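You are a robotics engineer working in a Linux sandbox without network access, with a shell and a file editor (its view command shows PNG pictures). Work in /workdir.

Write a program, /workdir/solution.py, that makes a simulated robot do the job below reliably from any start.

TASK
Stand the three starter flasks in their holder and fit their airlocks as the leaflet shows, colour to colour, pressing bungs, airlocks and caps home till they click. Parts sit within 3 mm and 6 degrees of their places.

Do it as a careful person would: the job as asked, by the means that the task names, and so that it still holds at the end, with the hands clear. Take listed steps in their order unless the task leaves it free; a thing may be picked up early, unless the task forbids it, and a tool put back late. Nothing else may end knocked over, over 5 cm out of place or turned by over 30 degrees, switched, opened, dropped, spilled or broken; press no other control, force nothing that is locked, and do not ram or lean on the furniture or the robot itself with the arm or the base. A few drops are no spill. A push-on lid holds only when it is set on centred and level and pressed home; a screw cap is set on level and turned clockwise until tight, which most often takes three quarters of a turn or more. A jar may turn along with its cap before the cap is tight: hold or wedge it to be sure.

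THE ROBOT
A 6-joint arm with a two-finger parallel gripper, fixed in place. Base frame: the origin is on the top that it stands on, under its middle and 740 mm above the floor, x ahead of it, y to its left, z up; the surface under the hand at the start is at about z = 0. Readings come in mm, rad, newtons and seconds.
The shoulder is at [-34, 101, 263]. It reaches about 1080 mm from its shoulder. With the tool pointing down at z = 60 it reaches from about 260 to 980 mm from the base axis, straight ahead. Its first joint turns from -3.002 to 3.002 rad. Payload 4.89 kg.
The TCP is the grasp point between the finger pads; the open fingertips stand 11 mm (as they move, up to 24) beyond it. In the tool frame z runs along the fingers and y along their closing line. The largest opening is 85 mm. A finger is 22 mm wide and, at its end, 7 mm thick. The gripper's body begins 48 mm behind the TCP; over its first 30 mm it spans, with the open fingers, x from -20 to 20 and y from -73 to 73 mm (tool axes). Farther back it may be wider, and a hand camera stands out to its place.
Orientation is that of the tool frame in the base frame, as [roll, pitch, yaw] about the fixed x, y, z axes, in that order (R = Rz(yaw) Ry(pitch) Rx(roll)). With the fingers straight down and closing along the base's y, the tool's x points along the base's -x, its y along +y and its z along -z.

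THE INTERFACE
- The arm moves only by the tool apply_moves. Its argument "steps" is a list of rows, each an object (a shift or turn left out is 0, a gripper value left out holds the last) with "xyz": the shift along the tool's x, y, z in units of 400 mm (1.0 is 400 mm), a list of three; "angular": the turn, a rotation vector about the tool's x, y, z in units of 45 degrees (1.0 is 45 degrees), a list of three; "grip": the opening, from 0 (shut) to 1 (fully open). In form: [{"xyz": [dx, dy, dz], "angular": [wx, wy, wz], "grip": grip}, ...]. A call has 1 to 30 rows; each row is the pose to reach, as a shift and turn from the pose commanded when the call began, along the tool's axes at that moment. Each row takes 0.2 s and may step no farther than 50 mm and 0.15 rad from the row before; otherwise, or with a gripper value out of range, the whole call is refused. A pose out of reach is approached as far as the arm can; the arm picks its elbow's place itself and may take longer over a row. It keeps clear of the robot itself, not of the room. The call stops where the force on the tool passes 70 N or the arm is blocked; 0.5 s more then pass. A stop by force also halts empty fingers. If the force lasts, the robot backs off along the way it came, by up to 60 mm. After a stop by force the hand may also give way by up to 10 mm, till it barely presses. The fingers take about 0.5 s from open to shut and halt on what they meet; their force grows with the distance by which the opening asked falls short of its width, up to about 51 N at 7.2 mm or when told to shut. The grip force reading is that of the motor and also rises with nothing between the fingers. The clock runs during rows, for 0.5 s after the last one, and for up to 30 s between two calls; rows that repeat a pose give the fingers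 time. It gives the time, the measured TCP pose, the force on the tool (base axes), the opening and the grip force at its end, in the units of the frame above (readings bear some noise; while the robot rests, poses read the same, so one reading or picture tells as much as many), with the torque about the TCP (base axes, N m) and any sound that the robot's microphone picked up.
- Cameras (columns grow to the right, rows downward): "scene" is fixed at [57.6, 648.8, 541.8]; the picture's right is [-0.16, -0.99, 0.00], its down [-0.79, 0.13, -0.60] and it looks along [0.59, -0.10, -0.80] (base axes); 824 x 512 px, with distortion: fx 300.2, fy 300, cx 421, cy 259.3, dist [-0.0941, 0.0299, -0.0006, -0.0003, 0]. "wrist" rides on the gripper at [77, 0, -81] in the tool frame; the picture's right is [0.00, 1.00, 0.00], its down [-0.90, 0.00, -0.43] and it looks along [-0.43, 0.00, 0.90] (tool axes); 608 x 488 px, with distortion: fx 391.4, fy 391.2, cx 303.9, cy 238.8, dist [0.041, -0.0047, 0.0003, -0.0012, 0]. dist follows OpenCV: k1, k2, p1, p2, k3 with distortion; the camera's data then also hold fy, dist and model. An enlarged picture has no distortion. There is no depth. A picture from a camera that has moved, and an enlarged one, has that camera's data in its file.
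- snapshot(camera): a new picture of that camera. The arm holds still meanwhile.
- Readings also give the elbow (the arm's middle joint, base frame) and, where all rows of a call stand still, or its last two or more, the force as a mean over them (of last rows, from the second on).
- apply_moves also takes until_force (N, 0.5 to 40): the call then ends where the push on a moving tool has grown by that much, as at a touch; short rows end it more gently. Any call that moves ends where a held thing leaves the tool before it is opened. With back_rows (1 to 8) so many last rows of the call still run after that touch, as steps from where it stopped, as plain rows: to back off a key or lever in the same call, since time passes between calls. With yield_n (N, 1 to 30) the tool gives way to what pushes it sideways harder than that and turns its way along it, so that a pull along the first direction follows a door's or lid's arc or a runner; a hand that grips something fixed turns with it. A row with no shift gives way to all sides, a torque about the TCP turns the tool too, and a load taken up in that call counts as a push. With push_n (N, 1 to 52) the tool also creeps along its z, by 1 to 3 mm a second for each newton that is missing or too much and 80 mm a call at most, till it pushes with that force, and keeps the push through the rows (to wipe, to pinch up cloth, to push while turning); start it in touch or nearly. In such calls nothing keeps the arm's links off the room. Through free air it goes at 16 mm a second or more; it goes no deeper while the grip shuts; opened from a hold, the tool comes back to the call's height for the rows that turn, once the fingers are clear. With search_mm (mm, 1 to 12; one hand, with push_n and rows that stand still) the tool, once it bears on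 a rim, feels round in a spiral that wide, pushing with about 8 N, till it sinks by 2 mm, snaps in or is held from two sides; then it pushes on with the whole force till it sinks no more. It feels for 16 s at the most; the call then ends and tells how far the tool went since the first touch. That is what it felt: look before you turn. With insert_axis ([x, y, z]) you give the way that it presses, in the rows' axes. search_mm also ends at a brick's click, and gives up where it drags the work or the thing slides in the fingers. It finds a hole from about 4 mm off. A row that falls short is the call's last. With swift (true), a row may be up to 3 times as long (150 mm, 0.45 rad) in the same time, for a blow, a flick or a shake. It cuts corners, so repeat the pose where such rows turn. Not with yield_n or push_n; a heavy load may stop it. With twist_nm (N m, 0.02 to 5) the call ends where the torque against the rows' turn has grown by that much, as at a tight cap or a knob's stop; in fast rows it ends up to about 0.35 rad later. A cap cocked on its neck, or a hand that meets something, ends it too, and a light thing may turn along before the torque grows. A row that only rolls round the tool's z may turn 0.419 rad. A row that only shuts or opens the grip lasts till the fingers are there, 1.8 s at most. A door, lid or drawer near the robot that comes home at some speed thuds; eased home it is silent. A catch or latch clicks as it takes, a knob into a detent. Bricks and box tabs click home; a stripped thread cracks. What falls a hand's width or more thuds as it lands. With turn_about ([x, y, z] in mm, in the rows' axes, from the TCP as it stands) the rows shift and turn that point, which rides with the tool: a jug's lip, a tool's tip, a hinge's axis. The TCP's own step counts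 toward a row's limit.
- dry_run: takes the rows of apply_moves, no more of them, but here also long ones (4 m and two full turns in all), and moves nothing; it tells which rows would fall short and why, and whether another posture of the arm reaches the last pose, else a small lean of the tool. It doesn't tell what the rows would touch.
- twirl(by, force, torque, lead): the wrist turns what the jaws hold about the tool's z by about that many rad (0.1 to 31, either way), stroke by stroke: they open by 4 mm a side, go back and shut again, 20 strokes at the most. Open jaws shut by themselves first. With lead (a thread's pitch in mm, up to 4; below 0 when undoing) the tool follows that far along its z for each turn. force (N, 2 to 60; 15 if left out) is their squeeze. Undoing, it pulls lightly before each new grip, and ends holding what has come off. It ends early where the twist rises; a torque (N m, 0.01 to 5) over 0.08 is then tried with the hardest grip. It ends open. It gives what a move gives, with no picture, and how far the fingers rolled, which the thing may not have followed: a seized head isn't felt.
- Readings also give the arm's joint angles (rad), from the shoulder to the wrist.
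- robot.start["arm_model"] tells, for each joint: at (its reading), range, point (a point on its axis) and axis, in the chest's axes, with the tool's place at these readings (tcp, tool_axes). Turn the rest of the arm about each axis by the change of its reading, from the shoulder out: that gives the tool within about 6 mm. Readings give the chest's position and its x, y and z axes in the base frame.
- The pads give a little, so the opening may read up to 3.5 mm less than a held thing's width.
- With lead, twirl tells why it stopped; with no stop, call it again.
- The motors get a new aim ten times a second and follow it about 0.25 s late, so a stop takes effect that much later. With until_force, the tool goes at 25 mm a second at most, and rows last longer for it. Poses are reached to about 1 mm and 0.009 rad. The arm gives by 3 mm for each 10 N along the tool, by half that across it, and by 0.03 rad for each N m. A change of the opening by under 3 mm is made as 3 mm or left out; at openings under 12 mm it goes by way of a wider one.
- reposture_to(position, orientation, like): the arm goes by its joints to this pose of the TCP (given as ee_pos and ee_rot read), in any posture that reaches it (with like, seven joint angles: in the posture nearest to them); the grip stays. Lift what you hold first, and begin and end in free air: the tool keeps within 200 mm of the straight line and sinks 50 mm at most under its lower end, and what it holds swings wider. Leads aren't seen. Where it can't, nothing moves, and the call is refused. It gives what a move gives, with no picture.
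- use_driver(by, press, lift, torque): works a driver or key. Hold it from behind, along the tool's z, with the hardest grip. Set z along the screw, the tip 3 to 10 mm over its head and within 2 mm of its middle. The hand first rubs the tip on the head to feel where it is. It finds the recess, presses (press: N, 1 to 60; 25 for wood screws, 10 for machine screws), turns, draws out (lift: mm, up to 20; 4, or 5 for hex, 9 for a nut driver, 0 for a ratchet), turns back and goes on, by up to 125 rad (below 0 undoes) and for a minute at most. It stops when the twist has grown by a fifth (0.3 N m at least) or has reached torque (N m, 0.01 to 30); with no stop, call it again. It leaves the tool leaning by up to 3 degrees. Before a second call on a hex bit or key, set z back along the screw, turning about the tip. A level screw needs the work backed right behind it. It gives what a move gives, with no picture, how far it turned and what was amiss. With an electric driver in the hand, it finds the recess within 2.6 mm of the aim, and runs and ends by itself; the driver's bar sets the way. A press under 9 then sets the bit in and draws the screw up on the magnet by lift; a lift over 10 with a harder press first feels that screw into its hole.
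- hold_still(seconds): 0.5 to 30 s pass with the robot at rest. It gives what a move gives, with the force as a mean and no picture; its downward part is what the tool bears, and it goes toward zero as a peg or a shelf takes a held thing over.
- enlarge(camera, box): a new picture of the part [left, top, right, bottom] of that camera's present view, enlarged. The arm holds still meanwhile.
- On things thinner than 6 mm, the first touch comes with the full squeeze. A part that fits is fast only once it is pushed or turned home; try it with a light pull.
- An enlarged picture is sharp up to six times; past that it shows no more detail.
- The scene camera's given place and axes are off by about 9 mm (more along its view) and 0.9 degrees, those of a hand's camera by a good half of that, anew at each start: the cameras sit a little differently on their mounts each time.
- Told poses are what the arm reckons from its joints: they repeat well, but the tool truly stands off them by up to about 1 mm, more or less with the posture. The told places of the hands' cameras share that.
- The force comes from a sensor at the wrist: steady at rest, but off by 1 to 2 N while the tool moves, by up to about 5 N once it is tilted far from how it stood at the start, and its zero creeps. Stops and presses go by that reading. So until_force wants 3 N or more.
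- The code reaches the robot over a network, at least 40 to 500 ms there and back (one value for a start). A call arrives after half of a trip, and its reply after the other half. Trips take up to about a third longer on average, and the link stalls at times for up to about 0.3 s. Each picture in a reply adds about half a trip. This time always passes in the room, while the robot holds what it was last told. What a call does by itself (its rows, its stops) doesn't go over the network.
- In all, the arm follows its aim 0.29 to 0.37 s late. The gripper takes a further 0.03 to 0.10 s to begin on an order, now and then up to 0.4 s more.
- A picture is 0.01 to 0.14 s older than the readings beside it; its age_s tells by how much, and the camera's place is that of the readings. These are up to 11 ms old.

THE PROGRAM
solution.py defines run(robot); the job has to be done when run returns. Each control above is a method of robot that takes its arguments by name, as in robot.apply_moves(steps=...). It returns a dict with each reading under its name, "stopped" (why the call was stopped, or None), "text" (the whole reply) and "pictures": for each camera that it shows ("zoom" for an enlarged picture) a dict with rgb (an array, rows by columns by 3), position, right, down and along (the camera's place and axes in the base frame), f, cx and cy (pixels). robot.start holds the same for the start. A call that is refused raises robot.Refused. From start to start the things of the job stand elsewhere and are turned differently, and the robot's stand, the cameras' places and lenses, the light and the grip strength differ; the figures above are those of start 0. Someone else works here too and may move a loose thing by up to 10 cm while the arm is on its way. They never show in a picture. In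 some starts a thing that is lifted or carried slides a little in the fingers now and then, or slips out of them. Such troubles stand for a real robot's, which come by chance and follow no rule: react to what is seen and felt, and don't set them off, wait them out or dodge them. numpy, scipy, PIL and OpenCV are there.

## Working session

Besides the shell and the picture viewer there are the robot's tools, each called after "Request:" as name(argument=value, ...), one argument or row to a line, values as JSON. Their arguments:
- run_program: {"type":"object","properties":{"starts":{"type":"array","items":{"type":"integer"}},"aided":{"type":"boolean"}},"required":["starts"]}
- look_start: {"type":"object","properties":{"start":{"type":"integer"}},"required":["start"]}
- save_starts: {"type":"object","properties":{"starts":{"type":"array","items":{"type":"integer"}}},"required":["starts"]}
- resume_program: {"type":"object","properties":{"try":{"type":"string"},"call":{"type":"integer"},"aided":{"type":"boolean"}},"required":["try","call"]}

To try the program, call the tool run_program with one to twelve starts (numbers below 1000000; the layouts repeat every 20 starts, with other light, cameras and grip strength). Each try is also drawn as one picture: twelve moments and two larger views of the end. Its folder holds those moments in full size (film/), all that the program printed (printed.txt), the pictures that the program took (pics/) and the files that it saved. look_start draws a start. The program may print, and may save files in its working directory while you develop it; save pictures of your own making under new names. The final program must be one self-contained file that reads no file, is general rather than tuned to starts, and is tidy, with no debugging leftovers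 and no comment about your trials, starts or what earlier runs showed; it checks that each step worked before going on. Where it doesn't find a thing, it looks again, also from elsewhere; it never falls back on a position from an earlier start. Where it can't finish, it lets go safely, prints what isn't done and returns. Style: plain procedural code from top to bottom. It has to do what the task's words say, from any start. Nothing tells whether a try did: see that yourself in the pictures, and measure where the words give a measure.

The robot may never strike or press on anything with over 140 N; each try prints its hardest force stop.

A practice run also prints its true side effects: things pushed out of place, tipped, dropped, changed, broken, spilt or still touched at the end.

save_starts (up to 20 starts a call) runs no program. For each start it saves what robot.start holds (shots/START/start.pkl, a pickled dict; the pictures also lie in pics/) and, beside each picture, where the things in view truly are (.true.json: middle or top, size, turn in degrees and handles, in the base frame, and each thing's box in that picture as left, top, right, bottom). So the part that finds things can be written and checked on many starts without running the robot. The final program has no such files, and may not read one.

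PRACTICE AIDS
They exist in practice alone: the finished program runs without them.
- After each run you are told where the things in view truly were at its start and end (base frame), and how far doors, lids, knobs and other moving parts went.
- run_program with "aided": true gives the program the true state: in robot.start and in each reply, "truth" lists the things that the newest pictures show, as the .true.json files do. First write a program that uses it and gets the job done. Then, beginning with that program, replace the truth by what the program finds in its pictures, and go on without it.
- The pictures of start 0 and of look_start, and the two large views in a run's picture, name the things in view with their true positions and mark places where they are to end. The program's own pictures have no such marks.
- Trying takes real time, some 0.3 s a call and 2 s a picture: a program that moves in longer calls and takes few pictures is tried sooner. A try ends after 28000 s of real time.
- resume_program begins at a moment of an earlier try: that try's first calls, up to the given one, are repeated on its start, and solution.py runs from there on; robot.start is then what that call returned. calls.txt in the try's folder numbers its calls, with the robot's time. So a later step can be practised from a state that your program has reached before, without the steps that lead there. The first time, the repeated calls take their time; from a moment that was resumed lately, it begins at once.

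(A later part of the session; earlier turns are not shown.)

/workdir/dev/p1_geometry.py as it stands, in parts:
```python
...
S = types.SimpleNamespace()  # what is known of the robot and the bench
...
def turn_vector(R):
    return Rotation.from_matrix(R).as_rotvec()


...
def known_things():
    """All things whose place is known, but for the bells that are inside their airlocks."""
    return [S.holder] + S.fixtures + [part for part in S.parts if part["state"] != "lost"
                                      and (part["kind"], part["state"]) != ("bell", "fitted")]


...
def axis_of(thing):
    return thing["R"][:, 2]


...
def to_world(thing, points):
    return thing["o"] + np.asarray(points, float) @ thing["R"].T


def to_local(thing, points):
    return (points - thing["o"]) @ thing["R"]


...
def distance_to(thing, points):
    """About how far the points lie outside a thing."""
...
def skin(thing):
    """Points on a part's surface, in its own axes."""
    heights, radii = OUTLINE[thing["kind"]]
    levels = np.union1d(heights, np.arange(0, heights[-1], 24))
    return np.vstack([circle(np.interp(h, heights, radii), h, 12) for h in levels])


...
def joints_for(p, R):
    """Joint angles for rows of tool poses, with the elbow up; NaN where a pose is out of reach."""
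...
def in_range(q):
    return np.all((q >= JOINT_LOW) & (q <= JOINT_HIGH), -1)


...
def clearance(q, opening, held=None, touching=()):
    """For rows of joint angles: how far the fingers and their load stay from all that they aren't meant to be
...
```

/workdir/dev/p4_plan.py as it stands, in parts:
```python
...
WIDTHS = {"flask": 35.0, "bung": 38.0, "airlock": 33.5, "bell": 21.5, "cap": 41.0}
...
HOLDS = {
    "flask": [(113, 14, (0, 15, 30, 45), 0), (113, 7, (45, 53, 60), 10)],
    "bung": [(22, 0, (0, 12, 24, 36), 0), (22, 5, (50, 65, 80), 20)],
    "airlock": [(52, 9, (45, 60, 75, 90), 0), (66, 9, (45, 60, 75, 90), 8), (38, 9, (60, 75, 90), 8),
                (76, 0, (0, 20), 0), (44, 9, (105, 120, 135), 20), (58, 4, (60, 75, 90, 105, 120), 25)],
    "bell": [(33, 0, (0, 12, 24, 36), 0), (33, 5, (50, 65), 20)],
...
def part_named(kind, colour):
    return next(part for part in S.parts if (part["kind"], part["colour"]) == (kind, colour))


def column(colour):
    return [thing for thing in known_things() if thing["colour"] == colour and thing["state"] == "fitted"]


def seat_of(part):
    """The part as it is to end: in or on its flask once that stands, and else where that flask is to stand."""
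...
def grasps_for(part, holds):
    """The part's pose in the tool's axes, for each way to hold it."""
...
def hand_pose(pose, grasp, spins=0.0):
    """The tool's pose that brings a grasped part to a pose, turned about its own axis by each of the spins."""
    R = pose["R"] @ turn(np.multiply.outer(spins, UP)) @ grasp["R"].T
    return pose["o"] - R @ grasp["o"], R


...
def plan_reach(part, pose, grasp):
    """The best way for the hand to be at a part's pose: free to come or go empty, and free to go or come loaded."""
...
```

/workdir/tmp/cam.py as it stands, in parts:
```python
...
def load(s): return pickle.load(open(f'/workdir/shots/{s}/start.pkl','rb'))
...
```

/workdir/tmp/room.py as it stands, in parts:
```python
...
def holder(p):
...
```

```bash
cd /workdir; for s in 20 25 26; do echo "--- $s"; grep -A40 '^== fit blue flask' runs/039_start$s/full.txt | awk '/^== /{p=($0 ~ /blue flask/)} p' | grep -E 'load|until_force.: 5|done|RECOVER|^==| n1 ' | cut -c1-190; done | head -70
```

```text
--- 20
== fit blue flask blue call 33 t 83.7 cpu 35
    38 t92.4 n1  p [354.1 238.9 136.4] off [0.3 0.5 0.2] F [-0.4  0.2  0.7] T [0.0, -0.05, -0.01] w 35.3  
  load 41: shift [0.3 0.2 6.7] turn [ 0.3 -1.  -0. ] [blue flask est [193.7 599.6 115. ] tilt 1.2 err [-0.3  0.6  1. ] true tilt 1 z [43.0, 185.0]]
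    42 t99.1 n1  p [193.9 598.9 194.6] off [1.  0.2 0.1] F [-0.2 -0.1 -3.2] T [0.02, -0.02, -0.01] w 34.6 h [193.6 598.6  52.1]  
  load 43: shift [-0.1  0.1  0.3] turn [ 0.1  0.  -0. ] [blue flask est [193.4 599.1 122.1] tilt 0.0 err [0.4 0.1 0.1] true tilt 0 z [51.0, 192.0]]
    45 t102.7 n3 {'until_force': 5} p [193.2 599.1 151.8] off [0. 0. 0.] F [ 0.5 -0.2 -1.8] T [0.01, -0.01, 0.01] w 34.6 h [192.9 598.5   9.1]  stopped in row 3: the force on the tool change
    46 t103.7 n1  p [193.2 599.1 151.8] off [-0.1  0.1  3.8] F [-1.  -2.8  7. ] T [-0.02, -0.03, 0.02] w 34.6 h [192.9 598.5   9.1]  
    47 t104.8 n1  p [193.4 599.  151.8] off [0.3 0.6 8. ] F [-1.2 -2.8 15.7] T [-0.06, 0.11, 0.02] w 34.6 h [192.8 598.5   9.1]  
    48 t105.8 n1  p [193.7 598.7 151.8] off [0.7 0.8 1.2] F [3.  3.6 0. ] T [0.03, 0.14, 0.04] w 34.6 h [192.9 598.6   9.1]  
  RECOVER blue flask 48 [193.7 598.7 151.8] 34.6
== fit blue flask blue call 49 t 107.2 cpu 37
    50 t108.8 n1  p [193.1 598.3 194.5] off [ 0.2 -0.3 -0.2] F [ 0.3 -0.2 -2.8] T [0.05, 0.02, 0.0] w 34.6 h [192.9 598.9  51.8]  
  load 51: shift [0. 0. 0.] turn [ 0.1 -0.3 -0.1] [blue flask est [192.6 598.9 122.2] tilt 0.6 err [-0.4 -0.1  0.2] true tilt 1 z [51.0, 192.0]]
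    53 t112.5 n3 {'until_force': 5} p [192.8 599.  149.7] off [0. 0. 0.] F [ 0.2 -0.7 -2.1] T [0.13, -0.04, 0.04] w 34.6 h [193.  597.4   7. ]  stopped in row 3: the force on the tool change
    54 t113.5 n1  p [192.7 599.1 149.7] off [-0.1  0.2  3.9] F [-1.1 -2.9  6.9] T [0.03, 0.02, 0.03] w 34.6 h [192.9 597.5   7. ]  
    55 t114.5 n1  p [192.8 599.  149.7] off [0.2 0.7 8.2] F [-1.8 -3.3 15.8] T [-0.02, 0.05, 0.02] w 34.6 h [192.7 597.5   7. ]  
    56 t115.5 n1  p [192.6 598.8 149.7] off [0.3 1.  1.3] F [1.7 1.  1.7] T [0.16, -0.07, 0.01] w 34.6 h [193.  597.7   7. ]  
    57 t117.2 n1  p [192.5 598.8 149.7] off [0.2 1.  1.3] F [ 0.  -0.4  0.6] T [0.05, 0.01, 0.01] w 53.2  
  done NO CLICK [blue flask est [192.6 599.2  77. ] tilt 0.8 err [-0.4  0.2 -2. ] true tilt 0 z [9.0, 149.0]]
--- 25
== fit blue flask blue call 19 t 27.3 cpu 27
    24 t55.8 n1  p [ -7.7 420.2 136.2] off [-0.   0.1  0.4] F [-0.4 -0.8 -0.7] T [0.05, -0.09, 0.01] w 36.0  
  load 27: shift [ 0.4 -0.  -0.2] turn [ 0.1  0.1 -0.2] [blue flask est [142.6 648.4 122.6] tilt 0.1 err [-0.4 -0.6  0.6] true tilt 0 z [52.0, 192.0]]
    29 t63.4 n3 {'until_force': 5} p [143.7 647.4 144.4] off [0. 0. 0.] F [-0.6  0.  -2.5] T [0.08, -0.13, 0.02] w 36.0 h [143.4 648.1   8.8]  stopped in row 3: the force on the tool changed
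    30 t64.3 n1  p [143.6 647.6 144.4] off [-0.   0.3  3.9] F [-2.1 -2.4  6.9] T [-0.11, -0.01, 0.09] w 36.0 h [143.4 648.1   8.8]  
    31 t65.3 n1  p [143.4 647.9 144.4] off [0.1 1.1 8. ] F [-0.9 -1.9 15.2] T [-0.31, 0.13, 0.04] w 36.0 h [143.2 648.4   8.8]  
    32 t66.3 n1  p [142.3 647.2 144.3] off [-0.9  0.8  1.1] F [-0.8  1.5 -1.1] T [0.28, -0.08, -0.01] w 36.0 h [142.9 648.8   8.7]  
    33 t67.4 n1  p [142.7 645.9 143.3] off [-0.5 -0.5  0.1] F [-0.7  0.3 -0.3] T [-0.05, -0.1, 0.02] w 53.3  
  done NO CLICK [blue flask est [142.4 647.4  78.7] tilt 0.6 err [-0.6 -0.6  0.7] true tilt 0 z [8.0, 149.0]]
--- 26
== fit blue flask blue call 33 t 77.4 cpu 37
    38 t86.3 n1  p [286.7 357.7 136.3] off [ 0.6 -0.9  0.3] F [-0.6  0.   0.1] T [-0.06, -0.04, 0.01] w 35.6  
  load 41: shift [ 0.4  0.2 -0.2] turn [ 0.3  0.  -0. ] [blue flask est [142.8 644.9 123.7] tilt 0.2 err [-0.2 -0.1  0.7] true tilt 0 z [53.0, 193.0]]
    43 t95.4 n3 {'until_force': 5} p [143.6 647.7 146. ] off [0. 0. 0.] F [ 0.5  0.6 -3.2] T [-0.03, -0.03, 0.0] w 35.6 h [143.3 647.7  10.4]  stopped in row 3: the force on the tool changed
    44 t96.3 n1  p [143.9 648.3 144.8] off [0.2 0.6 3.1] F [1.  0.1 0.5] T [0.08, -0.02, -0.07] w 35.6 h [143.6 648.1   9.2]  
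    45 t97.2 n1  p [143.7 648.5 144.8] off [-0.3  0.8 10. ] F [ 0.  -2.6 16.7] T [-0.19, 0.18, -0.02] w 35.6 h [143.5 648.    9.2]  
    46 t98.1 n1  p [144.2 647.9 144.8] off [0.2 0.8 2.7] F [2.3 2.  1.6] T [0.1, 0.26, -0.02] w 35.6 h [143.4 648.1   9.2]  
  RECOVER blue flask 46 [144.2 647.9 144.8] 35.6
== fit blue flask blue call 47 t 99.4 cpu 39
    48 t101.3 n1  p [143.5 648.4 189. ] off [-0.   0.6  1.4] F [ 0.3 -0.7 -3.7] T [0.09, 0.04, -0.02] w 35.6 h [142.9 648.   53.4]  
  load 49: shift [ 0.2  0.1 -0.2] turn [ 0.1 -0.8 -0.1] [blue flask est [142.7 648.3 123.4] tilt 0.9 err [-0.3 -0.7  0.4] true tilt 1 z [52.0, 193.0]]
    51 t104.7 n3 {'until_force': 5} p [143.9 648.3 144.8] off [0. 0. 0.] F [ 0.7  0.3 -1.8] T [0.17, 0.15, 0.01] w 35.6 h [144.  647.5   9.4]  stopped in row 3: the force on the tool changed
    52 t105.6 n1  p [144.  648.1 144.8] off [ 0.1 -0.2  3.6] F [0.1 0.  6. ] T [0.29, 0.18, -0.03] w 35.6 h [143.9 647.7   9.4]  
    53 t106.5 n1  p [144.  648.3 144.8] off [0.2 0.1 8. ] F [-1.1 -2.1 15.3] T [0.11, 0.21, -0.01] w 35.6 h [143.8 647.6   9.4]  
    54 t107.4 n1  p [143.7 648.  144.7] off [0.2 0.2 1. ] F [ 1.9  2.2 -0.3] T [0.27, 0.04, -0.01] w 35.6 h [144.  647.5   9.3]  
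  RECOVER blue flask 54 [143.7 648.  144.7] 35.6
== aside blue flask blue call 55 t 108.7 cpu 40
  load 57: shift [-0.  -0.   1.1] turn [-0.1 -1.3 -0. ] [blue flask est [353.1 378.7 115.5] tilt 1.2 err [ 0.1 -0.3 -0.5] true tilt 1 z [45.0, 187.0]]
    59 t115.4 n1 {'until_force': 4} p [353.5 379.5 136.6] off [0. 0. 0.] F [ 0.9 -0.3 -2.3] T [0.03, 0.14, -0.01] w 35.6 h [352.3 379.1   0.1]  stopped in row 1: the force on the tool change
    60 t116.5 n1  p [353.5 379.5 136.6] off [0. 0. 0.] F [ 0.9 -0.1 -0.1] T [0.02, 0.12, -0.01] w 53.3  
  done [blue flask est [351.5 379.4  70. ] tilt 0.0 err [ 0.5 -0.6  0. ] true tilt 0 z [0.0, 140.0]]
== fit blue flask blue call 62 t 118.2 cpu 42
    63 t120.9 n1  p [351.9 379.5 205.2] off [ 0.4  0.1 -0.6] F [ 0.4 -0.5 -0.7] T [0.08, 0.05, 0.0] w 53.3  
    67 t126.1 n1  p [351.1 378.7 135.7] off [ 0.1 -0.4 -0.3] F [-0.4  0.  -0.9] T [-0.01, -0.01, 0.0] w 35.6  
  load 70: shift [-0.1  0.2 -1. ] turn [ 0.2 -0.2 -0.1] [blue flask est [142.  647.2 121.4] tilt 0.2 err [-1.   0.2  0.4] true tilt 0 z [50.0, 191.0]]
    72 t133.7 n3 {'until_force': 5} p [143.3 647.4 146.6] off [0. 0. 0.] F [ 0.4  1.6 -2.5] T [0.25, 0.19, -0.01] w 35.6 h [143.6 647.3  11.8]  stopped in row 3: the force on the tool change
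    73 t134.6 n1  p [143.3 648.5 145.8] off [-0.1  0.7  2.8] F [0.2 2.4 4.3] T [0.06, 0.24, -0.04] w 35.6 h [143.4 648.1  11. ]  
    74 t135.5 n1  p [143.3 648.9 141.8] off [-0.2  0.5  3.6] F [-0.9 -1.5  5.6] T [0.28, 0.05, -0.01] w 35.6 h [143.4 649.    7. ]  
    75 t136.4 n1  p [143.3 648.4 141.6] off [-0.1  0.2  0.1] F [-0.4  1.1 -0.6] T [0.31, 0.03, -0.01] w 35.6 h [143.4 648.5   6.8]  
    76 t137.6 n1  p [143.5 648.5 141.5] off [0.1 0.3 0. ] F [ 0.6 -0.9 -0.4] T [0.14, 0.09, 0.0] w 53.3  
  done NO CLICK [blue flask est [142.8 647.   76.8] tilt 0.4 err [-0.2  0.   0.8] true tilt 0 z [6.0, 146.0]]
```

```bash
cd /workdir; cat > tmp/t14.py <<'E'
exec(open('/workdir/tmp/lib.py').read())
def why(part,pose,grasp):
    fitted = pose["state"] == "fitted"
    touching = [part] + (column(part["colour"]) if fitted else [])
    width, spins = WIDTHS[part["kind"]], np.arange(48) * np.pi / 24
    p, R = hand_pose(pose, grasp, spins)
    q=joints_for(p,R); ok=in_range(q)
    if not ok.any(): return 'range'
    f,r=clearance(q[ok],width,None,touching)
    f2,r2=clearance(q[ok],width+9,None,touching)
    i=np.argmax(np.minimum(f-2,r-7))
    return f'n{ok.sum()} f {f[i]:.1f}/{f2[i]:.1f} r {r[i]:.1f} {"OK" if plan_reach(part,pose,grasp) else ""}'
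for run,c,kind,col in (('039_start23',344,'cap','blue'),('039_start24',233,'airlock','blue')):
    S.faces={}; vars(S).update(pickle.load(open(f'runs/{run}/log/c{c:04d}.pkl','rb')))
    part=part_named(kind,col); print(part['o'],to_local(S.holder,part['o']),axis_of(part),[(f['kind'],to_local(S.holder,f['o'])) for f in S.fixtures])
    print(sorted((round(distance_to(t,to_world(part,skin(part))).min()),t['kind'],t['colour']) for t in known_things() if t is not part)[:5])
    for g in grasps_for(part,HOLDS[kind]):
        print(g['lowest'],round(np.degrees(np.arctan2(-g['R'][0, 2], -g['R'][2, 2]))),'pick',why(part,part,g),'| place',why(part,seat_of(part),g))
E
python tmp/t14.py
```

```text
[110.42 878.37   0.  ] [388.66  82.81   0.  ] [-0.  0.  1.] [('leaflet', array([  0.59, 238.01,  -0.  ])), ('stand', array([305.04, 164.85,   0.  ]))]
[(34, 'stand', None), (193, 'holder', None), (209, 'leaflet', None), (232, 'flask', 'blue'), (283, 'bung', 'blue')]
1.5 0 pick n46 f 4.4/1.7 r -18.7  | place n46 f 69.5/70.6 r 71.9 OK
1.5 -12 pick n38 f 4.6/2.7 r -5.5  | place n46 f 73.1/74.3 r 69.5 OK
1.5 12 pick n40 f 4.6/2.7 r -4.0  | place n45 f 64.5/66.1 r 75.7 OK
1.5 -24 pick n28 f 4.5/2.3 r 2.3  | place n46 f 66.0/67.9 r 80.4 OK
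1.5 24 pick n30 f 4.5/2.3 r 2.3  | place n45 f 66.0/67.9 r 80.4 OK
1.5 -36 pick n25 f 4.5/2.0 r 5.4  | place n46 f 68.1/70.3 r 78.6 OK
1.5 36 pick n27 f 4.5/2.0 r 5.4  | place n44 f 68.1/70.3 r 78.6 OK
1.5 -50 pick n23 f 2.4/-0.3 r 4.8  | place n46 f 67.4/70.0 r 69.4 OK
1.5 50 pick n26 f 4.0/1.8 r -7.5  | place n43 f 65.3/67.5 r 69.8 OK
1.5 -65 pick n20 f 4.3/1.7 r 3.4  | place n44 f 61.1/62.0 r 64.3 OK
1.5 65 pick n24 f 11.9/8.2 r -42.6  | place n40 f 65.1/67.0 r 63.5 OK
[ 400.2  -366.41   17.  ] [358.96 109.08  17.  ] [ 1.   -0.03  0.  ] [('leaflet', array([ 87.17, 238.03,   0.  ])), ('stand', array([304.79, 164.84,   0.  ]))]
[(8, 'stand', None), (46, 'bell', 'blue'), (46, 'cap', 'red'), (95, 'bell', 'yellow'), (103, 'leaflet', None)]
52 -90 pick n33 f -0.5/-4.3 r 13.9  | place n11 f 56.3/53.6 r 51.9 OK
52 -75 pick n30 f -1.0/-4.9 r 10.8  | place n27 f 56.2/54.0 r 75.3 OK
52 -60 pick n25 f -2.3/-6.5 r 1.7  | place n41 f 68.1/69.8 r 81.0 OK
52 -45 pick n26 f -8.1/-11.9 r -3.2  | place n45 f 67.6/69.1 r 86.9 OK
52 45 pick n26 f -8.1/-11.9 r -3.2  | place n43 f 67.6/69.1 r 86.9 OK
52 60 pick n25 f -2.3/-6.5 r 1.7  | place n41 f 68.1/69.8 r 81.0 OK
52 75 pick n30 f -1.0/-4.9 r 10.8  | place n30 f 56.2/54.0 r 75.3 OK
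52 90 pick n33 f -0.5/-4.3 r 13.9  | place n12 f 58.7/57.2 r 28.7 OK
76 -20 pick n30 f -42.6/-56.2 r -36.6  | place n46 f 64.0/65.2 r 75.0 OK
76 0 pick n45 f -30.0/-41.2 r -33.1  | place n45 f 68.1/69.1 r 65.5 OK
76 20 pick n33 f -16.2/-21.4 r -13.2  | place n45 f 64.0/65.2 r 75.0 OK
66 -90 pick n33 f -0.9/-4.7 r 13.7  | place n11 f 55.2/52.5 r 58.3 OK
66 -75 pick n29 f -1.4/-5.3 r 10.7  | place n26 f 55.1/52.9 r 74.3 OK
66 -60 pick n24 f -2.7/-6.9 r 1.6  | place n41 f 66.9/68.6 r 82.0 OK
66 -45 pick n25 f -3.3/-7.6 r -5.1  | place n45 f 66.5/68.0 r 87.7 OK
66 45 pick n25 f -3.3/-7.6 r -5.1  | place n43 f 66.5/68.0 r 87.7 OK
66 60 pick n25 f -2.7/-6.9 r 1.6  | place n41 f 66.9/68.6 r 82.0 OK
66 75 pick n29 f -1.4/-5.3 r 10.7  | place n29 f 55.1/52.9 r 74.3 OK
66 90 pick n33 f -0.9/-4.7 r 13.7  | place n13 f 57.8/56.3 r 29.3 OK
38 -90 pick n35 f -0.1/-3.9 r 14.1  | place n11 f 57.4/54.7 r 45.6 OK
38 -75 pick n31 f -0.8/-4.5 r 11.0  | place n27 f 57.3/55.1 r 70.7 OK
38 -60 pick n27 f -2.0/-6.1 r 1.9  | place n43 f 69.2/70.9 r 80.0 OK
38 60 pick n28 f -2.0/-6.1 r 1.9  | place n41 f 69.2/70.9 r 80.0 OK
38 75 pick n31 f -0.8/-4.5 r 11.0  | place n30 f 57.3/55.1 r 70.7 OK
38 90 pick n35 f -1.0/-5.1 r 2.4  | place n10 f 59.7/58.1 r 28.2 OK
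44 -135 pick n43 f -8.1/-11.9 r -30.2  | place n25 f 45.9/41.4 r -55.9 
44 -120 pick n43 f -1.7/-5.8 r 2.3  | place n18 f 57.9/56.4 r -40.5 
44 -105 pick n37 f -0.8/-4.4 r 11.4  | place n10 f 57.8/55.7 r -4.1 
44 105 pick n37 f -15.2/-22.6 r -15.3  | place n10 f 57.8/55.7 r -4.1 
44 120 pick n43 f -34.4/-48.0 r -31.7  | place n18 f 57.9/56.4 r -40.5 
44 135 pick n43 f -21.5/-29.7 r -41.4  | place n28 f 51.9/47.8 r -132.8 
58 -120 pick n43 f 1.4/-2.5 r 13.6  | place n18 f 65.6/65.0 r -23.1 
58 -105 pick n36 f 3.3/-0.2 r 21.2  | place n10 f 61.7/59.8 r -0.9 
58 -90 pick n32 f 5.1/-0.5 r 11.5  | place n10 f 59.1/56.6 r 51.8 OK
58 -75 pick n29 f 1.4/-2.2 r 16.8  | place n26 f 58.2/56.1 r 77.7 OK
58 -60 pick n24 f -1.2/-5.1 r 7.0  | place n41 f 68.9/70.6 r 81.4 OK
58 60 pick n25 f -1.2/-5.1 r 7.0  | place n41 f 68.9/70.6 r 81.4 OK
58 75 pick n29 f 1.4/-2.2 r 16.8  | place n29 f 58.2/56.1 r 77.7 OK
58 90 pick n32 f 5.1/-0.5 r 11.5  | place n11 f 62.5/61.1 r 28.6 OK
58 105 pick n36 f 5.4/-2.0 r -3.8  | place n10 f 61.7/59.8 r -0.9 
58 120 pick n43 f 3.1/-0.4 r -23.2  | place n18 f 65.6/65.0 r -23.1 
```

```bash
cd /workdir; cat tmp/t7.py; python - <<'E'
exec(open('/workdir/tmp/lib.py').read())
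import glob,json
H=pickle.load(open('tmp/holders.pkl','rb')); print(type(H), len(H))
for r in sorted(glob.glob('runs/039_*')+glob.glob('runs/034_*')+glob.glob('runs/033*')):
    f=sorted(glob.glob(r+'/log/p*.pkl'))
    raw,st,T=pickle.load(open(f[min(len(f)-1,12)],'rb')); vars(S).update(st)
    print(r,S.holder['o'],round(np.degrees(np.arctan2(S.holder['R'][1,0],S.holder['R'][0,0])),1),[(t['kind'],to_local(S.holder,t['o'])[:2],round(np.degrees(turn_vector(S.holder['R'].T@t['R'])[2]))) for t in S.fixtures])
E
```

```text
exec(open('/workdir/tmp/lib.py').read())
for s in map(int,sys.argv[1:]):
    reset(); st=pickle.load(open(f'shots/{s}/start.pkl','rb'))
    note(st); S.aim_p,S.aim_R=S.p,S.R
    fit_,S.holder=find_holder([prepare(st['pictures']['scene'],False)])
    import json,glob
    T=sum([json.load(open(f))['things'] for f in glob.glob(f'shots/{s}/pics/*.true.json')],[])
    S.parts=from_truth(T); S.keep_out=BENCH_GEAR
    for c in COLOURS:
        if not any(p['kind']=='flask' and p['colour']==c for p in S.parts): S.parts.append(dict(new_thing('flask',c,(0,0,0),np.eye(3)),state='lost'))
    print('start',s,S.holder['o'])
    for p in S.parts:
        if p['state']=='lost': continue
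        t=time.time(); plan=plan_move(p,[seat_of(p)])
        if plan is None: print('  ',name_of(p),p['o'],'NONE',time.time()-t); continue
        g,pick,goal=plan; place=plan_reach(p,release_pose(g,goal),g)
        print('  ',name_of(p),p['o'],'lean %.0f low %s cost %.0f %.0f %.0f'%(np.degrees(np.arctan2(-g['R'][0,2],-g['R'][2,2])),g['lowest'],g['cost'],pick['cost'],place['cost']),pick['opening'],'%.2fs'%(time.time()-t))
<class 'dict'> 20
runs/033_start0 [193.29 489.94  -0.  ] 90.0 [('leaflet', array([-28.62, 226.78]), 3), ('stand', array([305.29, 164.42]), 0)]
runs/034_start21 [ 760.36 -258.27   -0.  ] 179.9 []
runs/034_start22 [ 439.03 -143.33   -0.  ] -0.0 [('leaflet', array([-11.1 , 238.22]), 0), ('stand', array([305.07, 164.77]), 0)]
runs/034_start23 [192.92 488.96   0.  ] 89.9 []
runs/039_start20 [192.36 490.31  -0.  ] 90.0 [('leaflet', array([-30.15, 225.9 ]), 3), ('stand', array([305.16, 164.73]), 0)]
runs/039_start21 [ 759.94 -258.23   -0.  ] 180.0 [('leaflet', array([-100.72,  220.55]), -9), ('stand', array([305.12, 164.92]), 0)]
runs/039_start23 [193.3  489.72   0.  ] 90.0 [('leaflet', array([  0.59, 238.01]), 0), ('stand', array([305.04, 164.85]), 0)]
runs/039_start24 [ 759.17 -257.38    0.  ] 180.0 [('leaflet', array([ 87.17, 238.03]), 0), ('stand', array([304.79, 164.84]), 0)]
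runs/039_start25 [142.68 539.93   0.  ] 89.9 [('leaflet', array([-21.32, 243.43]), -1), ('stand', array([304.82, 164.93]), 0)]
runs/039_start26 [143.09 539.44   0.  ] 89.9 [('leaflet', array([-15.15, 240.61]), 0), ('stand', array([305.11, 164.62]), 0)]
```

```bash
cd /workdir && ls && wc -l dev/*.py && cat build.sh && cat dev/p1_geometry.py dev/p2_motion.py
```

```text
build.sh
dev
pics
runs
shots
solution.py
start0
tmp
   79 dev/base0.py
   99 dev/dev.py
   20 dev/e1.py
   44 dev/e2.py
   19 dev/e3.py
  267 dev/p1_geometry.py
  174 dev/p2_motion.py
  506 dev/p3_vision.py
  161 dev/p4_plan.py
  421 dev/p5_job.py
   38 dev/survey0.py
   34 dev/x_exp.py
   36 dev/x_shapes.py
    3 dev/x_survey.py
 1901 total
#!/bin/bash
# build.sh            -> final program
# build.sh V [RESUME] [EXTRA] -> with development hooks
cd /workdir
cat dev/p1_geometry.py dev/p2_motion.py dev/p3_vision.py dev/p4_plan.py dev/p5_job.py > solution.py
if [ -n "$1" ]; then
  echo -e "\nVERBOSE = $1\nRESUME = '$2'" >> solution.py
  cat dev/dev.py >> solution.py
  if [ -n "$3" ]; then cat $3 >> solution.py; fi
fi
python -c "import ast;ast.parse(open('solution.py').read())"
"""Stand three flasks in their holder, then fit bungs, airlocks, bells and caps, colour to colour.

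Lengths are in mm, angles in rad, forces in N. A thing is a dict with its kind, its colour and its
pose: "o" is the middle of its lower end and "R" its axes, of which z runs up through it.
"""
import types

import cv2
import numpy as np
from scipy.sparse.csgraph import dijkstra
from scipy.spatial.transform import Rotation

S = types.SimpleNamespace()  # what is known of the robot and the bench
UP = np.array([0.0, 0.0, 1.0])
COLOURS = ("red", "yellow", "blue")


class Trouble(Exception):
    """A step did not work."""


# ---------------------------------------------------------------- shapes of the things

# Each part is a stack of cones: (lower height, its radius, upper height, its radius, how it looks).
CONES = {
    "flask": [(0, 36, 10, 42.5, "glass"), (10, 42.5, 59.5, 29.45, "glass"), (59.5, 29.45, 81.6, 22.95, "colour"),
              (81.6, 22.95, 103, 17, "glass"), (103, 17, 140, 18.5, "glass")],
    "bung": [(0, 12.3, 6.8, 14.55, "colour"), (6.8, 14.55, 21, 14.55, "colour"), (21, 19.5, 31, 19.5, "colour"),
             (31, 19.5, 32, 18.5, "colour")],
    "airlock": [(0, 3.45, 8, 4.65, "grey"), (8, 4.65, 28, 4.65, "grey"), (28, 9.6, 35, 17, "grey"),
                (35, 17.65, 48.8, 17.65, "colour"), (48.8, 17.05, 94, 17.05, "grey")],
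    "bell": [(0, 11, 40, 11, "grey"), (40, 11, 42, 9, "grey")],
    "cap": [(0, 20.2, 11, 20.2, "colour"), (11, 20.2, 12, 19.2, "colour")],
}
# The outline that the hand keeps clear of: (heights, radii).
OUTLINE = {
    "flask": ((0, 8, 14, 103, 140), (36, 42.5, 42.5, 19, 19)),
    "bung": ((0, 18, 32), (14, 19.5, 19.5)),
    "airlock": ((0, 25, 33, 94), (4.5, 5, 17, 17)),
    "bell": ((0, 42), (11, 11)),
    "cap": ((0, 12), (20.2, 20.2)),
}
PITCH, POCKET_FLOOR, HOLDER_TOP = 108.0, 6.0, 22.0
STAND_SIZE = np.array([184.0, 56.0, 36.0])
LEAFLET_WIDTH, LEAFLET_LENGTH, LEAFLET_LEAN = 420.0, 297.0, 0.47
# The holder's x runs from red to blue and its y toward the wall. The arm stays short of the wall
# and above the gear that stands at both ends of the bench: boxes as (low corner, high corner).
WALL = 440.0
BENCH_GEAR = [((420, -20, 0), (640, 440, 110)), ((640, -20, 0), (1300, 440, 275)),
              ((-1100, -360, 0), (-600, 0, 250))]
UNSEEN = [((-420, -350, 0), (520, 440, 150)), ((-340, 240, 0), (300, 440, 275))]  # until it has been looked at
WORK_AREA = ((-470.0, -350.0), (520.0, 420.0))


def unit(v):
    return v / np.linalg.norm(v, axis=-1, keepdims=True)


def turn(rotation_vector):
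    return Rotation.from_rotvec(rotation_vector).as_matrix()


def turn_vector(R):
    return Rotation.from_matrix(R).as_rotvec()


def angle_between(a, b):
    return np.arccos(np.clip(np.sum(unit(a) * unit(b), -1), -1, 1))


def align(a, b):
    """The smallest turn that takes direction a to direction b."""
    normal = np.cross(a, b)
    if np.linalg.norm(normal) < 1e-9:
        normal = np.cross(a, [0.6, 0.48, 0.64])
    return turn(unit(normal) * angle_between(a, b))


def level(yaw):
    return np.array([np.cos(yaw), np.sin(yaw), 0.0])


def new_thing(kind, colour, o, R):
    return {"kind": kind, "colour": colour, "o": np.array(o, float), "R": R, "state": "loose"}


def known_things():
    """All things whose place is known, but for the bells that are inside their airlocks."""
    return [S.holder] + S.fixtures + [part for part in S.parts if part["state"] != "lost"
                                      and (part["kind"], part["state"]) != ("bell", "fitted")]


def name_of(thing):
    return "bell" if thing["kind"] == "bell" else f"{thing['colour']} {thing['kind']}"


def axis_of(thing):
    return thing["R"][:, 2]


def length_of(thing):
    return OUTLINE[thing["kind"]][0][-1]


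def on_axis(thing, height):
    return thing["o"] + height * axis_of(thing)


def middle_of(thing):
    return on_axis(thing, length_of(thing) / 2)


def to_world(thing, points):
    return thing["o"] + np.asarray(points, float) @ thing["R"].T


def to_local(thing, points):
    return (points - thing["o"]) @ thing["R"]


def circle(radius, height, count):
    a = np.arange(count) * 2 * np.pi / count
    return np.stack([radius * np.cos(a), radius * np.sin(a), np.full(count, float(height))], 1)


def pocket_x(colour):
    return (COLOURS.index(colour) - 1) * PITCH


def box_distance(points, low, high):
    d = np.maximum(np.asarray(low) - points, points - np.asarray(high))
    return np.linalg.norm(np.maximum(d, 0), axis=-1) + np.minimum(d.max(-1), 0)


def distance_to(thing, points):
    """About how far the points lie outside a thing."""
    p = to_local(thing, points)
    if thing["kind"] == "holder":
        block = box_distance(p, (-163, -69, -20), (163, 55, HOLDER_TOP))
        brackets = box_distance(p, (-185, -20, -20), (185, 20, 12))
        across = np.hypot(p[..., 0] - PITCH * np.clip(np.round(p[..., 0] / PITCH), -1, 1), p[..., 1])
        return np.maximum(np.minimum(block, brackets), np.minimum(41 - across, p[..., 2] - POCKET_FLOOR))
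    if thing["kind"] == "stand":
        return box_distance(p, STAND_SIZE * (-0.5, -0.5, -1), STAND_SIZE * (0.5, 0.5, 1))
    if thing["kind"] == "leaflet":
        block = box_distance(p, (-LEAFLET_WIDTH / 2 - 4, -6, -20), (LEAFLET_WIDTH / 2 + 4, 200, 270))
        return np.maximum(block, p[..., 2] * np.sin(LEAFLET_LEAN) - p[..., 1] * np.cos(LEAFLET_LEAN) - 6)
    heights, radii = OUTLINE[thing["kind"]]
    out = np.hypot(p[..., 0], p[..., 1]) - np.interp(p[..., 2], heights, radii)
    beyond = np.maximum(-p[..., 2], p[..., 2] - heights[-1])
    return np.hypot(np.maximum(out, 0), np.maximum(beyond, 0)) + np.minimum(np.maximum(out, beyond), 0)


def skin(thing):
    """Points on a part's surface, in its own axes."""
    heights, radii = OUTLINE[thing["kind"]]
    levels = np.union1d(heights, np.arange(0, heights[-1], 24))
    return np.vstack([circle(np.interp(h, heights, radii), h, 12) for h in levels])


# ---------------------------------------------------------------- the arm

SHOULDER = np.array([60.0, 0.0, 263.0])
UPPER_ARM, FOREARM, SIDE_OFFSET, WRIST_OFFSET, TOOL_LENGTH = 425.0, 392.0, 134.0, 100.0, 242.0
JOINT_LOW = np.array([-2.9, -1.6, 0.16, -1.1, 0.35, -2.98])
JOINT_HIGH = np.array([2.9, 1.9, 2.8, 4.7, 2.79, 2.98])
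# Balls that cover the links: (along the upper arm, along the forearm, sideways, along the wrist, radius).
ARM_BALLS = np.array(
    [(x, 0, 138, 0, 56) for x in range(85, 426, 68)]
    + [(425, 0, n, 0, 58) for n in (50, 95)]
    + [(425, x, 7, 0, 46) for x in range(0, 393, 49)]
    + [(425, 392, n, 0, 44) for n in (50, 95)]
    + [(425, 392, 134, u, 44) for u in (20, 60, 100)], float)


def arm_axes(q):
    """For rows of joint angles: the directions of the links, the TCP and the tool's axes."""
    base, shoulder, elbow, pitch, swing, roll = (q[:, i:i + 1] for i in range(6))
    ahead = np.hstack([np.cos(base), np.sin(base), 0 * base])
    side = np.cross(UP, ahead)
    upper = np.sin(shoulder) * ahead + np.cos(shoulder) * UP
    fore = np.sin(shoulder + elbow) * ahead + np.cos(shoulder + elbow) * UP
    wrist = np.cos(shoulder + elbow - pitch) * ahead - np.sin(shoulder + elbow - pitch) * UP
    z = np.cos(swing) * side + np.sin(swing) * np.cross(side, wrist)
    x = -wrist * np.cos(roll) - np.cross(z, wrist) * np.sin(roll)
    p = SHOULDER + UPPER_ARM * upper + FOREARM * fore + SIDE_OFFSET * side + WRIST_OFFSET * wrist + TOOL_LENGTH * z
    return np.stack([upper, fore, side, wrist], 1), p, np.stack([x, np.cross(z, x), z], -1)


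def joints_for(p, R):
    """Joint angles for rows of tool poses, with the elbow up; NaN where a pose is out of reach."""
    x, z = R[..., 0], R[..., 2]
    w = p - TOOL_LENGTH * z - SHOULDER
    with np.errstate(invalid="ignore"):
        base = np.arctan2(w[..., 1], w[..., 0]) - np.arcsin(SIDE_OFFSET / np.hypot(w[..., 0], w[..., 1]))
        ahead = np.stack([np.cos(base), np.sin(base), 0 * base], -1)
        dip = np.arctan2(-np.sum(z * ahead, -1), -z[..., 2])
        wrist = np.cos(dip)[..., None] * ahead - np.sin(dip)[..., None] * UP
        out, up = np.sum((w - WRIST_OFFSET * wrist) * ahead, -1), (w - WRIST_OFFSET * wrist)[..., 2]
        elbow = np.arccos((out ** 2 + up ** 2 - UPPER_ARM ** 2 - FOREARM ** 2) / (2 * UPPER_ARM * FOREARM))
        shoulder = np.arctan2(out, up) - np.arctan2(FOREARM * np.sin(elbow), UPPER_ARM + FOREARM * np.cos(elbow))
        swing = np.arccos(np.sum(z * np.cross(UP, ahead), -1))
    roll = np.arctan2(np.sum(np.cross(x, wrist) * z, -1), -np.sum(wrist * x, -1))
    q = np.stack([base, shoulder, elbow, shoulder + elbow - dip, swing, roll], -1)
    centre = (JOINT_LOW + JOINT_HIGH) / 2
    return (q - centre + np.pi) % (2 * np.pi) - np.pi + centre


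def in_range(q):
    return np.all((q >= JOINT_LOW) & (q <= JOINT_HIGH), -1)


def fingertip(opening):
    """How far the fingertips stand beyond the TCP."""
    return np.interp(opening, (0, 20, 30, 41, 60, 85), (23.7, 24, 23.3, 22.2, 18.6, 11))


def hand_balls(opening):
    """Balls that cover the hand, as (x, y, z, radius) in the tool's axes; the 24 of the fingers come first."""
    y, z = opening / 2, fingertip(opening)
    fingers = [(x * (11 - r), side * (y + r), z - back, r) for side in (-1, 1) for x in (-1, 0, 1)
               for back, r in ((3, 3.2), (9, 5.6), (19, 6.8), (31, 7))]
    links = [(x, side * (y + out), z - back, r) for side in (-1, 1) for x in (-7, 7)
             for out, back, r in ((11, 42, 11), (19, 54, 13))]
    knuckles = [(x, side * 44, depth, 19) for side in (-1, 1) for x in (-4, 4) for depth in (-62, -92)]
    body = [(0, 0, -72, 26), (0, 0, -105, 41), (0, 0, -140, 43), (0, 0, -175, 44), (0, 0, -215, 44),
            (82, 0, -92, 28), (50, 0, -110, 24), (-36, 0, -88, 22), (-36, 0, -104, 22)]
    return np.array(fingers + links + knuckles + body, float)


def clearance(q, opening, held=None, touching=()):
    """For rows of joint angles: how far the fingers and their load stay from all that they aren't meant to be
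    touching, and how far the rest of the arm stays from everything."""
    links, p, R = arm_axes(q)
    hand = hand_balls(opening)
    fine = 24
    if held is not None:
        points = to_world(held, skin(held))
        hand = np.vstack([np.c_[points, np.zeros(len(points))], hand])
        fine += len(points)
    hand_points = p[:, None] + hand[:, :3] @ R.transpose(0, 2, 1)
    arm_points = SHOULDER + ARM_BALLS[:, :4] @ links
    points = np.concatenate([hand_points, arm_points], 1)
    radii = np.r_[hand[:, 3], ARM_BALLS[:, 4]]

    # Gaps count several times over where the hand has to come close: to the table, and to what it handles.
    bench = to_local(S.holder, points)
    d = points[..., 2] - radii
    d[:, :fine] = 4 * d[:, :fine] + 2
    d = np.minimum(d, WALL - bench[..., 1] - radii)
    for low, high in S.keep_out:
        d = np.minimum(d, box_distance(bench, low, high) - radii)
    d = np.minimum(d, box_distance(points, (-135, -215, -20), (155, 147, 102)) - radii)  # the robot's foot
    d = np.minimum(d, np.hypot(points[..., 0] + 90, points[..., 1] + 170) - 35 - radii)  # and its mast
    for thing in known_things():
        if thing is not S.held:
            handled = any(thing is other for other in touching)
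            near = points[..., 2] - radii < (330 if thing["kind"] == "leaflet" else thing["o"][2] + 200)
            near[:, :fine] &= not handled
            gaps = distance_to(thing, points[near]) - radii[np.nonzero(near)[1]]
            d[near] = np.minimum(d[near], gaps * (3 if handled and thing["kind"] in CONES else 1))

    own = np.r_[:fine:5, fine:len(hand)]
    gaps = np.linalg.norm(hand_points[:, own, None] - arm_points[:, None, :16], axis=-1)
    gaps = (gaps - hand[own, 3, None] - ARM_BALLS[:16, 4]).min((1, 2))
    pedestal = (np.hypot(hand_points[..., 0] - SHOULDER[0], hand_points[..., 1]) - 75 - hand[:, 3]).min(1)
    return d[:, :fine].min(1), np.minimum.reduce([d[:, fine:].min(1), gaps - 6, pedestal])


# ---------------------------------------------------------------- moving

ROW_MM, ROW_RAD = 47.0, 0.14
JOINT_LEVER = np.array([800.0, 700.0, 520.0, 330.0, 330.0, 260.0])
TRAVEL_MARGIN = 18.0


def set_pose(p, R):
    S.p, S.R = p, R
    if S.held is not None:
        S.held["o"], S.held["R"] = p + R @ S.grasp["o"], R @ S.grasp["R"]


def note(reply):
    """Keep a reply's readings."""
    S.reply = reply
    set_pose(np.array(reply["ee_pos"], float), Rotation.from_euler("xyz", reply["ee_rot"]).as_matrix())
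    S.force = np.array(reply["wrist_force"], float)
    S.width = reply["grip_width"]
    S.clicked = S.clicked or any(sound in str(reply.get("heard")) for sound in ("snap", "click"))


def send(poses, **options):
    """Take the tool through the poses; False if it was stopped or fell short."""
    for first in range(0, len(poses), 30):
        batch = poses[first:first + 30]
        rows = [{"xyz": (S.aim_R.T @ (p - S.aim_p) / 400).tolist(),
                 "angular": (turn_vector(S.aim_R.T @ R) / (np.pi / 4)).tolist(),
                 "grip": S.opening / 85} for p, R in batch]
        try:
            note(S.robot.apply_moves(steps=rows, **options))
        except S.robot.Refused as refusal:
            raise Trouble(f"a move was refused ({refusal})")
        S.aim_p, S.aim_R = batch[-1]
        if S.reply["stopped"] or "out of reach" in S.reply["text"]:
            S.aim_p, S.aim_R = S.p, S.R
            return False
    return True


def straight(p0, R0, p1, R1, step):
    """Poses along a straight line, without its first."""
    twist = turn_vector(R1 @ R0.T)
    count = int(max(1, np.ceil(np.linalg.norm(p1 - p0) / step), np.ceil(np.linalg.norm(twist) / ROW_RAD)))
    return [(p0 + s * (p1 - p0), turn(s * twist) @ R0) for s in np.arange(1, count + 1) / count]


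def slide(p, R=None, step=25.0, **options):
    """Take the tool's aim straight to a pose."""
    return send(straight(S.aim_p, S.aim_R, p, S.aim_R if R is None else R, step), **options)


def steer(p, R, **options):
    """Take the tool itself straight to a pose, allowing for how far it now stands off its aim."""
    return slide(p + S.aim_p - S.p, R @ S.R.T @ S.aim_R, **options)


def set_opening(opening):
    S.opening = float(np.clip(opening, 0, 85))
    send([(S.aim_p, S.aim_R)])


def travel_slack(q):
    """For rows of joint angles, by how much three needs of free travel are exceeded: to keep clear of things, to
    pass over the loose ones wherever they may have been moved, and to keep a held flask upright."""
    fingers, rest = clearance(q, max(S.width, S.opening), S.grasp)
    _, p, R = arm_axes(q)
    points = hand_balls(S.width)[:, :3] if S.held is None else to_world(S.grasp, skin(S.grasp))
    flasks_about = S.held is None and any(part["kind"] == "flask" and part["state"] != "fitted" for part in S.parts)
    height = p[:, 2] + (R[:, 2] @ points.T).min(1) - (145 if flasks_about else 50)
    upright = 0 * height
    if S.held is not None and S.held["kind"] == "flask":
        upright = 200 * (0.2 - angle_between(R @ axis_of(S.grasp), UP))
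    return np.stack([np.minimum(fingers, rest + 4) - TRAVEL_MARGIN, height, upright], 1)


def way_stations(ends, spread, count):
    """Postures to travel by: above and inside both ends, or else scattered between them."""
    if count:
        share = S.random.uniform(-0.1, 1.1, (count, 1))
        q = ends[0] + share * (ends[1] - ends[0]) + spread * S.random.normal(size=(count, 6))
        _, p, R = arm_axes(np.clip(q, JOINT_LOW, JOINT_HIGH))
        p[:, 2] = S.random.uniform(min(arm_axes(ends)[1][:, 2]), 480, count)
        if S.held is not None and S.held["kind"] == "flask":
            R = np.array([align(r @ axis_of(S.grasp), UP) @ r for r in R])
    else:
        _, p, R = arm_axes(ends)
        moves = [(up, inward) for up in (0, 35, 80, 140, 220) for inward in (0, 110, 240) if up or inward]
        p = np.vstack([p + up * UP - inward * unit((p - SHOULDER) * (1, 1, 0)) for up, inward in moves])
        R = np.vstack([R] * len(moves))
    q = joints_for(p, R)
    q = q[in_range(q)]
    return q[travel_slack(q).min(1) >= 0] if len(q) else q


def find_route(start, goal):
    """Postures that lead clear of everything from start to goal, or None."""
    nodes = ends = np.array([start, goal])
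    at_ends = travel_slack(ends) - (1, 3, 3)
    checked = {}

    def is_free(a, b):
        q = np.linspace(nodes[a], nodes[b], int(np.linalg.norm((nodes[a] - nodes[b]) * JOINT_LEVER) / 20) + 3)
        from_ends = np.linalg.norm((q[:, None] - ends) * JOINT_LEVER, axis=-1)
        needed = (at_ends + from_ends[..., None] * (0.08, 0.3, 0.1)).min(1)
        return np.all(travel_slack(q) >= np.minimum(needed, 0))

    for spread, count in ((0, 0), (0.25, 60), (0.5, 120), (0.9, 200)):
        nodes = np.vstack([nodes, way_stations(ends, spread, count)])
        cost = np.linalg.norm((nodes[:, None] - nodes) * JOINT_LEVER, axis=-1) + 60
        for (a, b), free in checked.items():
            if not free:
                cost[a, b] = cost[b, a] = 0
        for _ in range(150):
            before = dijkstra(cost, indices=0, return_predecessors=True)[1]
            if before[1] < 0:
                break
            path = [1]
            while path[0] != 0:
                path.insert(0, before[path[0]])
            for a, b in zip(path, path[1:]):
                if (a, b) not in checked:
                    checked[a, b] = is_free(a, b)
                if not checked[a, b]:
                    cost[a, b] = cost[b, a] = 0
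                    break
            else:
                return nodes[path]
    return None


def travel(p, R):
    """Take the tool to a pose in free air, round whatever is in the way."""
    route = find_route(joints_for(S.aim_p, S.aim_R), joints_for(p, R))
    if route is None:
        raise Trouble("no free way for the arm")
    poses = []
    for a, b in zip(route, route[1:]):
        _, points, axes = arm_axes(np.linspace(a, b, 41))
        shifts = np.linalg.norm(np.diff(points, axis=0), axis=1) / ROW_MM
        turns = np.linalg.norm(turn_vector(axes[1:] @ axes[:-1].transpose(0, 2, 1)), axis=1) / ROW_RAD
        effort = np.r_[0, np.cumsum(np.maximum(shifts, turns) + 1e-6)]
        shares = np.interp(np.linspace(0, effort[-1], int(effort[-1] * 1.02) + 2)[1:], effort, np.linspace(0, 1, 41))
        _, points, axes = arm_axes(a + shares[:, None] * (b - a))
        poses += list(zip(points, axes)) + [(points[-1], axes[-1])]
    if not send(poses[:-1]):
        raise Trouble(f"the arm was stopped on its way ({S.reply['stopped'] or 'out of reach'})")
    if np.linalg.norm(S.p - S.aim_p) > 5 or np.linalg.norm(turn_vector(S.R @ S.aim_R.T)) > 0.03:
        S.aim_p, S.aim_R = S.p, S.R


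def viewpoint(target, distance, away_from=()):
    """A tool pose that shows the target to the hand's camera, from steeply above and not from the given directions."""
    tilts, bearings, rolls = np.meshgrid(np.radians([4, 14, 24, 34, 44, 54]), np.arange(12) * np.pi / 6,
                                         np.arange(12) * np.pi / 6)
    tilts, bearings, rolls = tilts.ravel(), bearings.ravel(), rolls.ravel()
    outward = np.stack([np.sin(tilts) * np.cos(bearings), np.sin(tilts) * np.sin(bearings), np.cos(tilts)], 1)
    right = unit(np.cross(outward, np.stack([np.cos(rolls), np.sin(rolls), 0 * rolls], 1)))
    R = np.stack([right, np.cross(-outward, right), -outward], -1) @ turn([-0.1, 0, 0]) @ S.camera_axes
    p = target + distance * outward - R @ S.camera_place
    q = joints_for(p, R)
    cost = np.linalg.norm((q - joints_for(S.aim_p, S.aim_R)) * JOINT_LEVER, axis=1) + 900 * tilts
    for direction in away_from:
        cost += 3000 * np.maximum(0.55 - angle_between(outward, direction), 0)
    order = [i for i in np.argsort(cost) if in_range(q[i])]
    for i in order[:300]:
        sight = target + np.arange(70, distance, 15)[:, None] * outward[i]
        blocked = any(distance_to(thing, sight).min() < 12 < distance_to(thing, target)
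                      for thing in known_things() if thing is not S.held)
        if not blocked and np.all(travel_slack(q[i:i + 1]) >= (8, 0, 0)):
            return p[i], R[i]
    raise Trouble("no place to look from")
```

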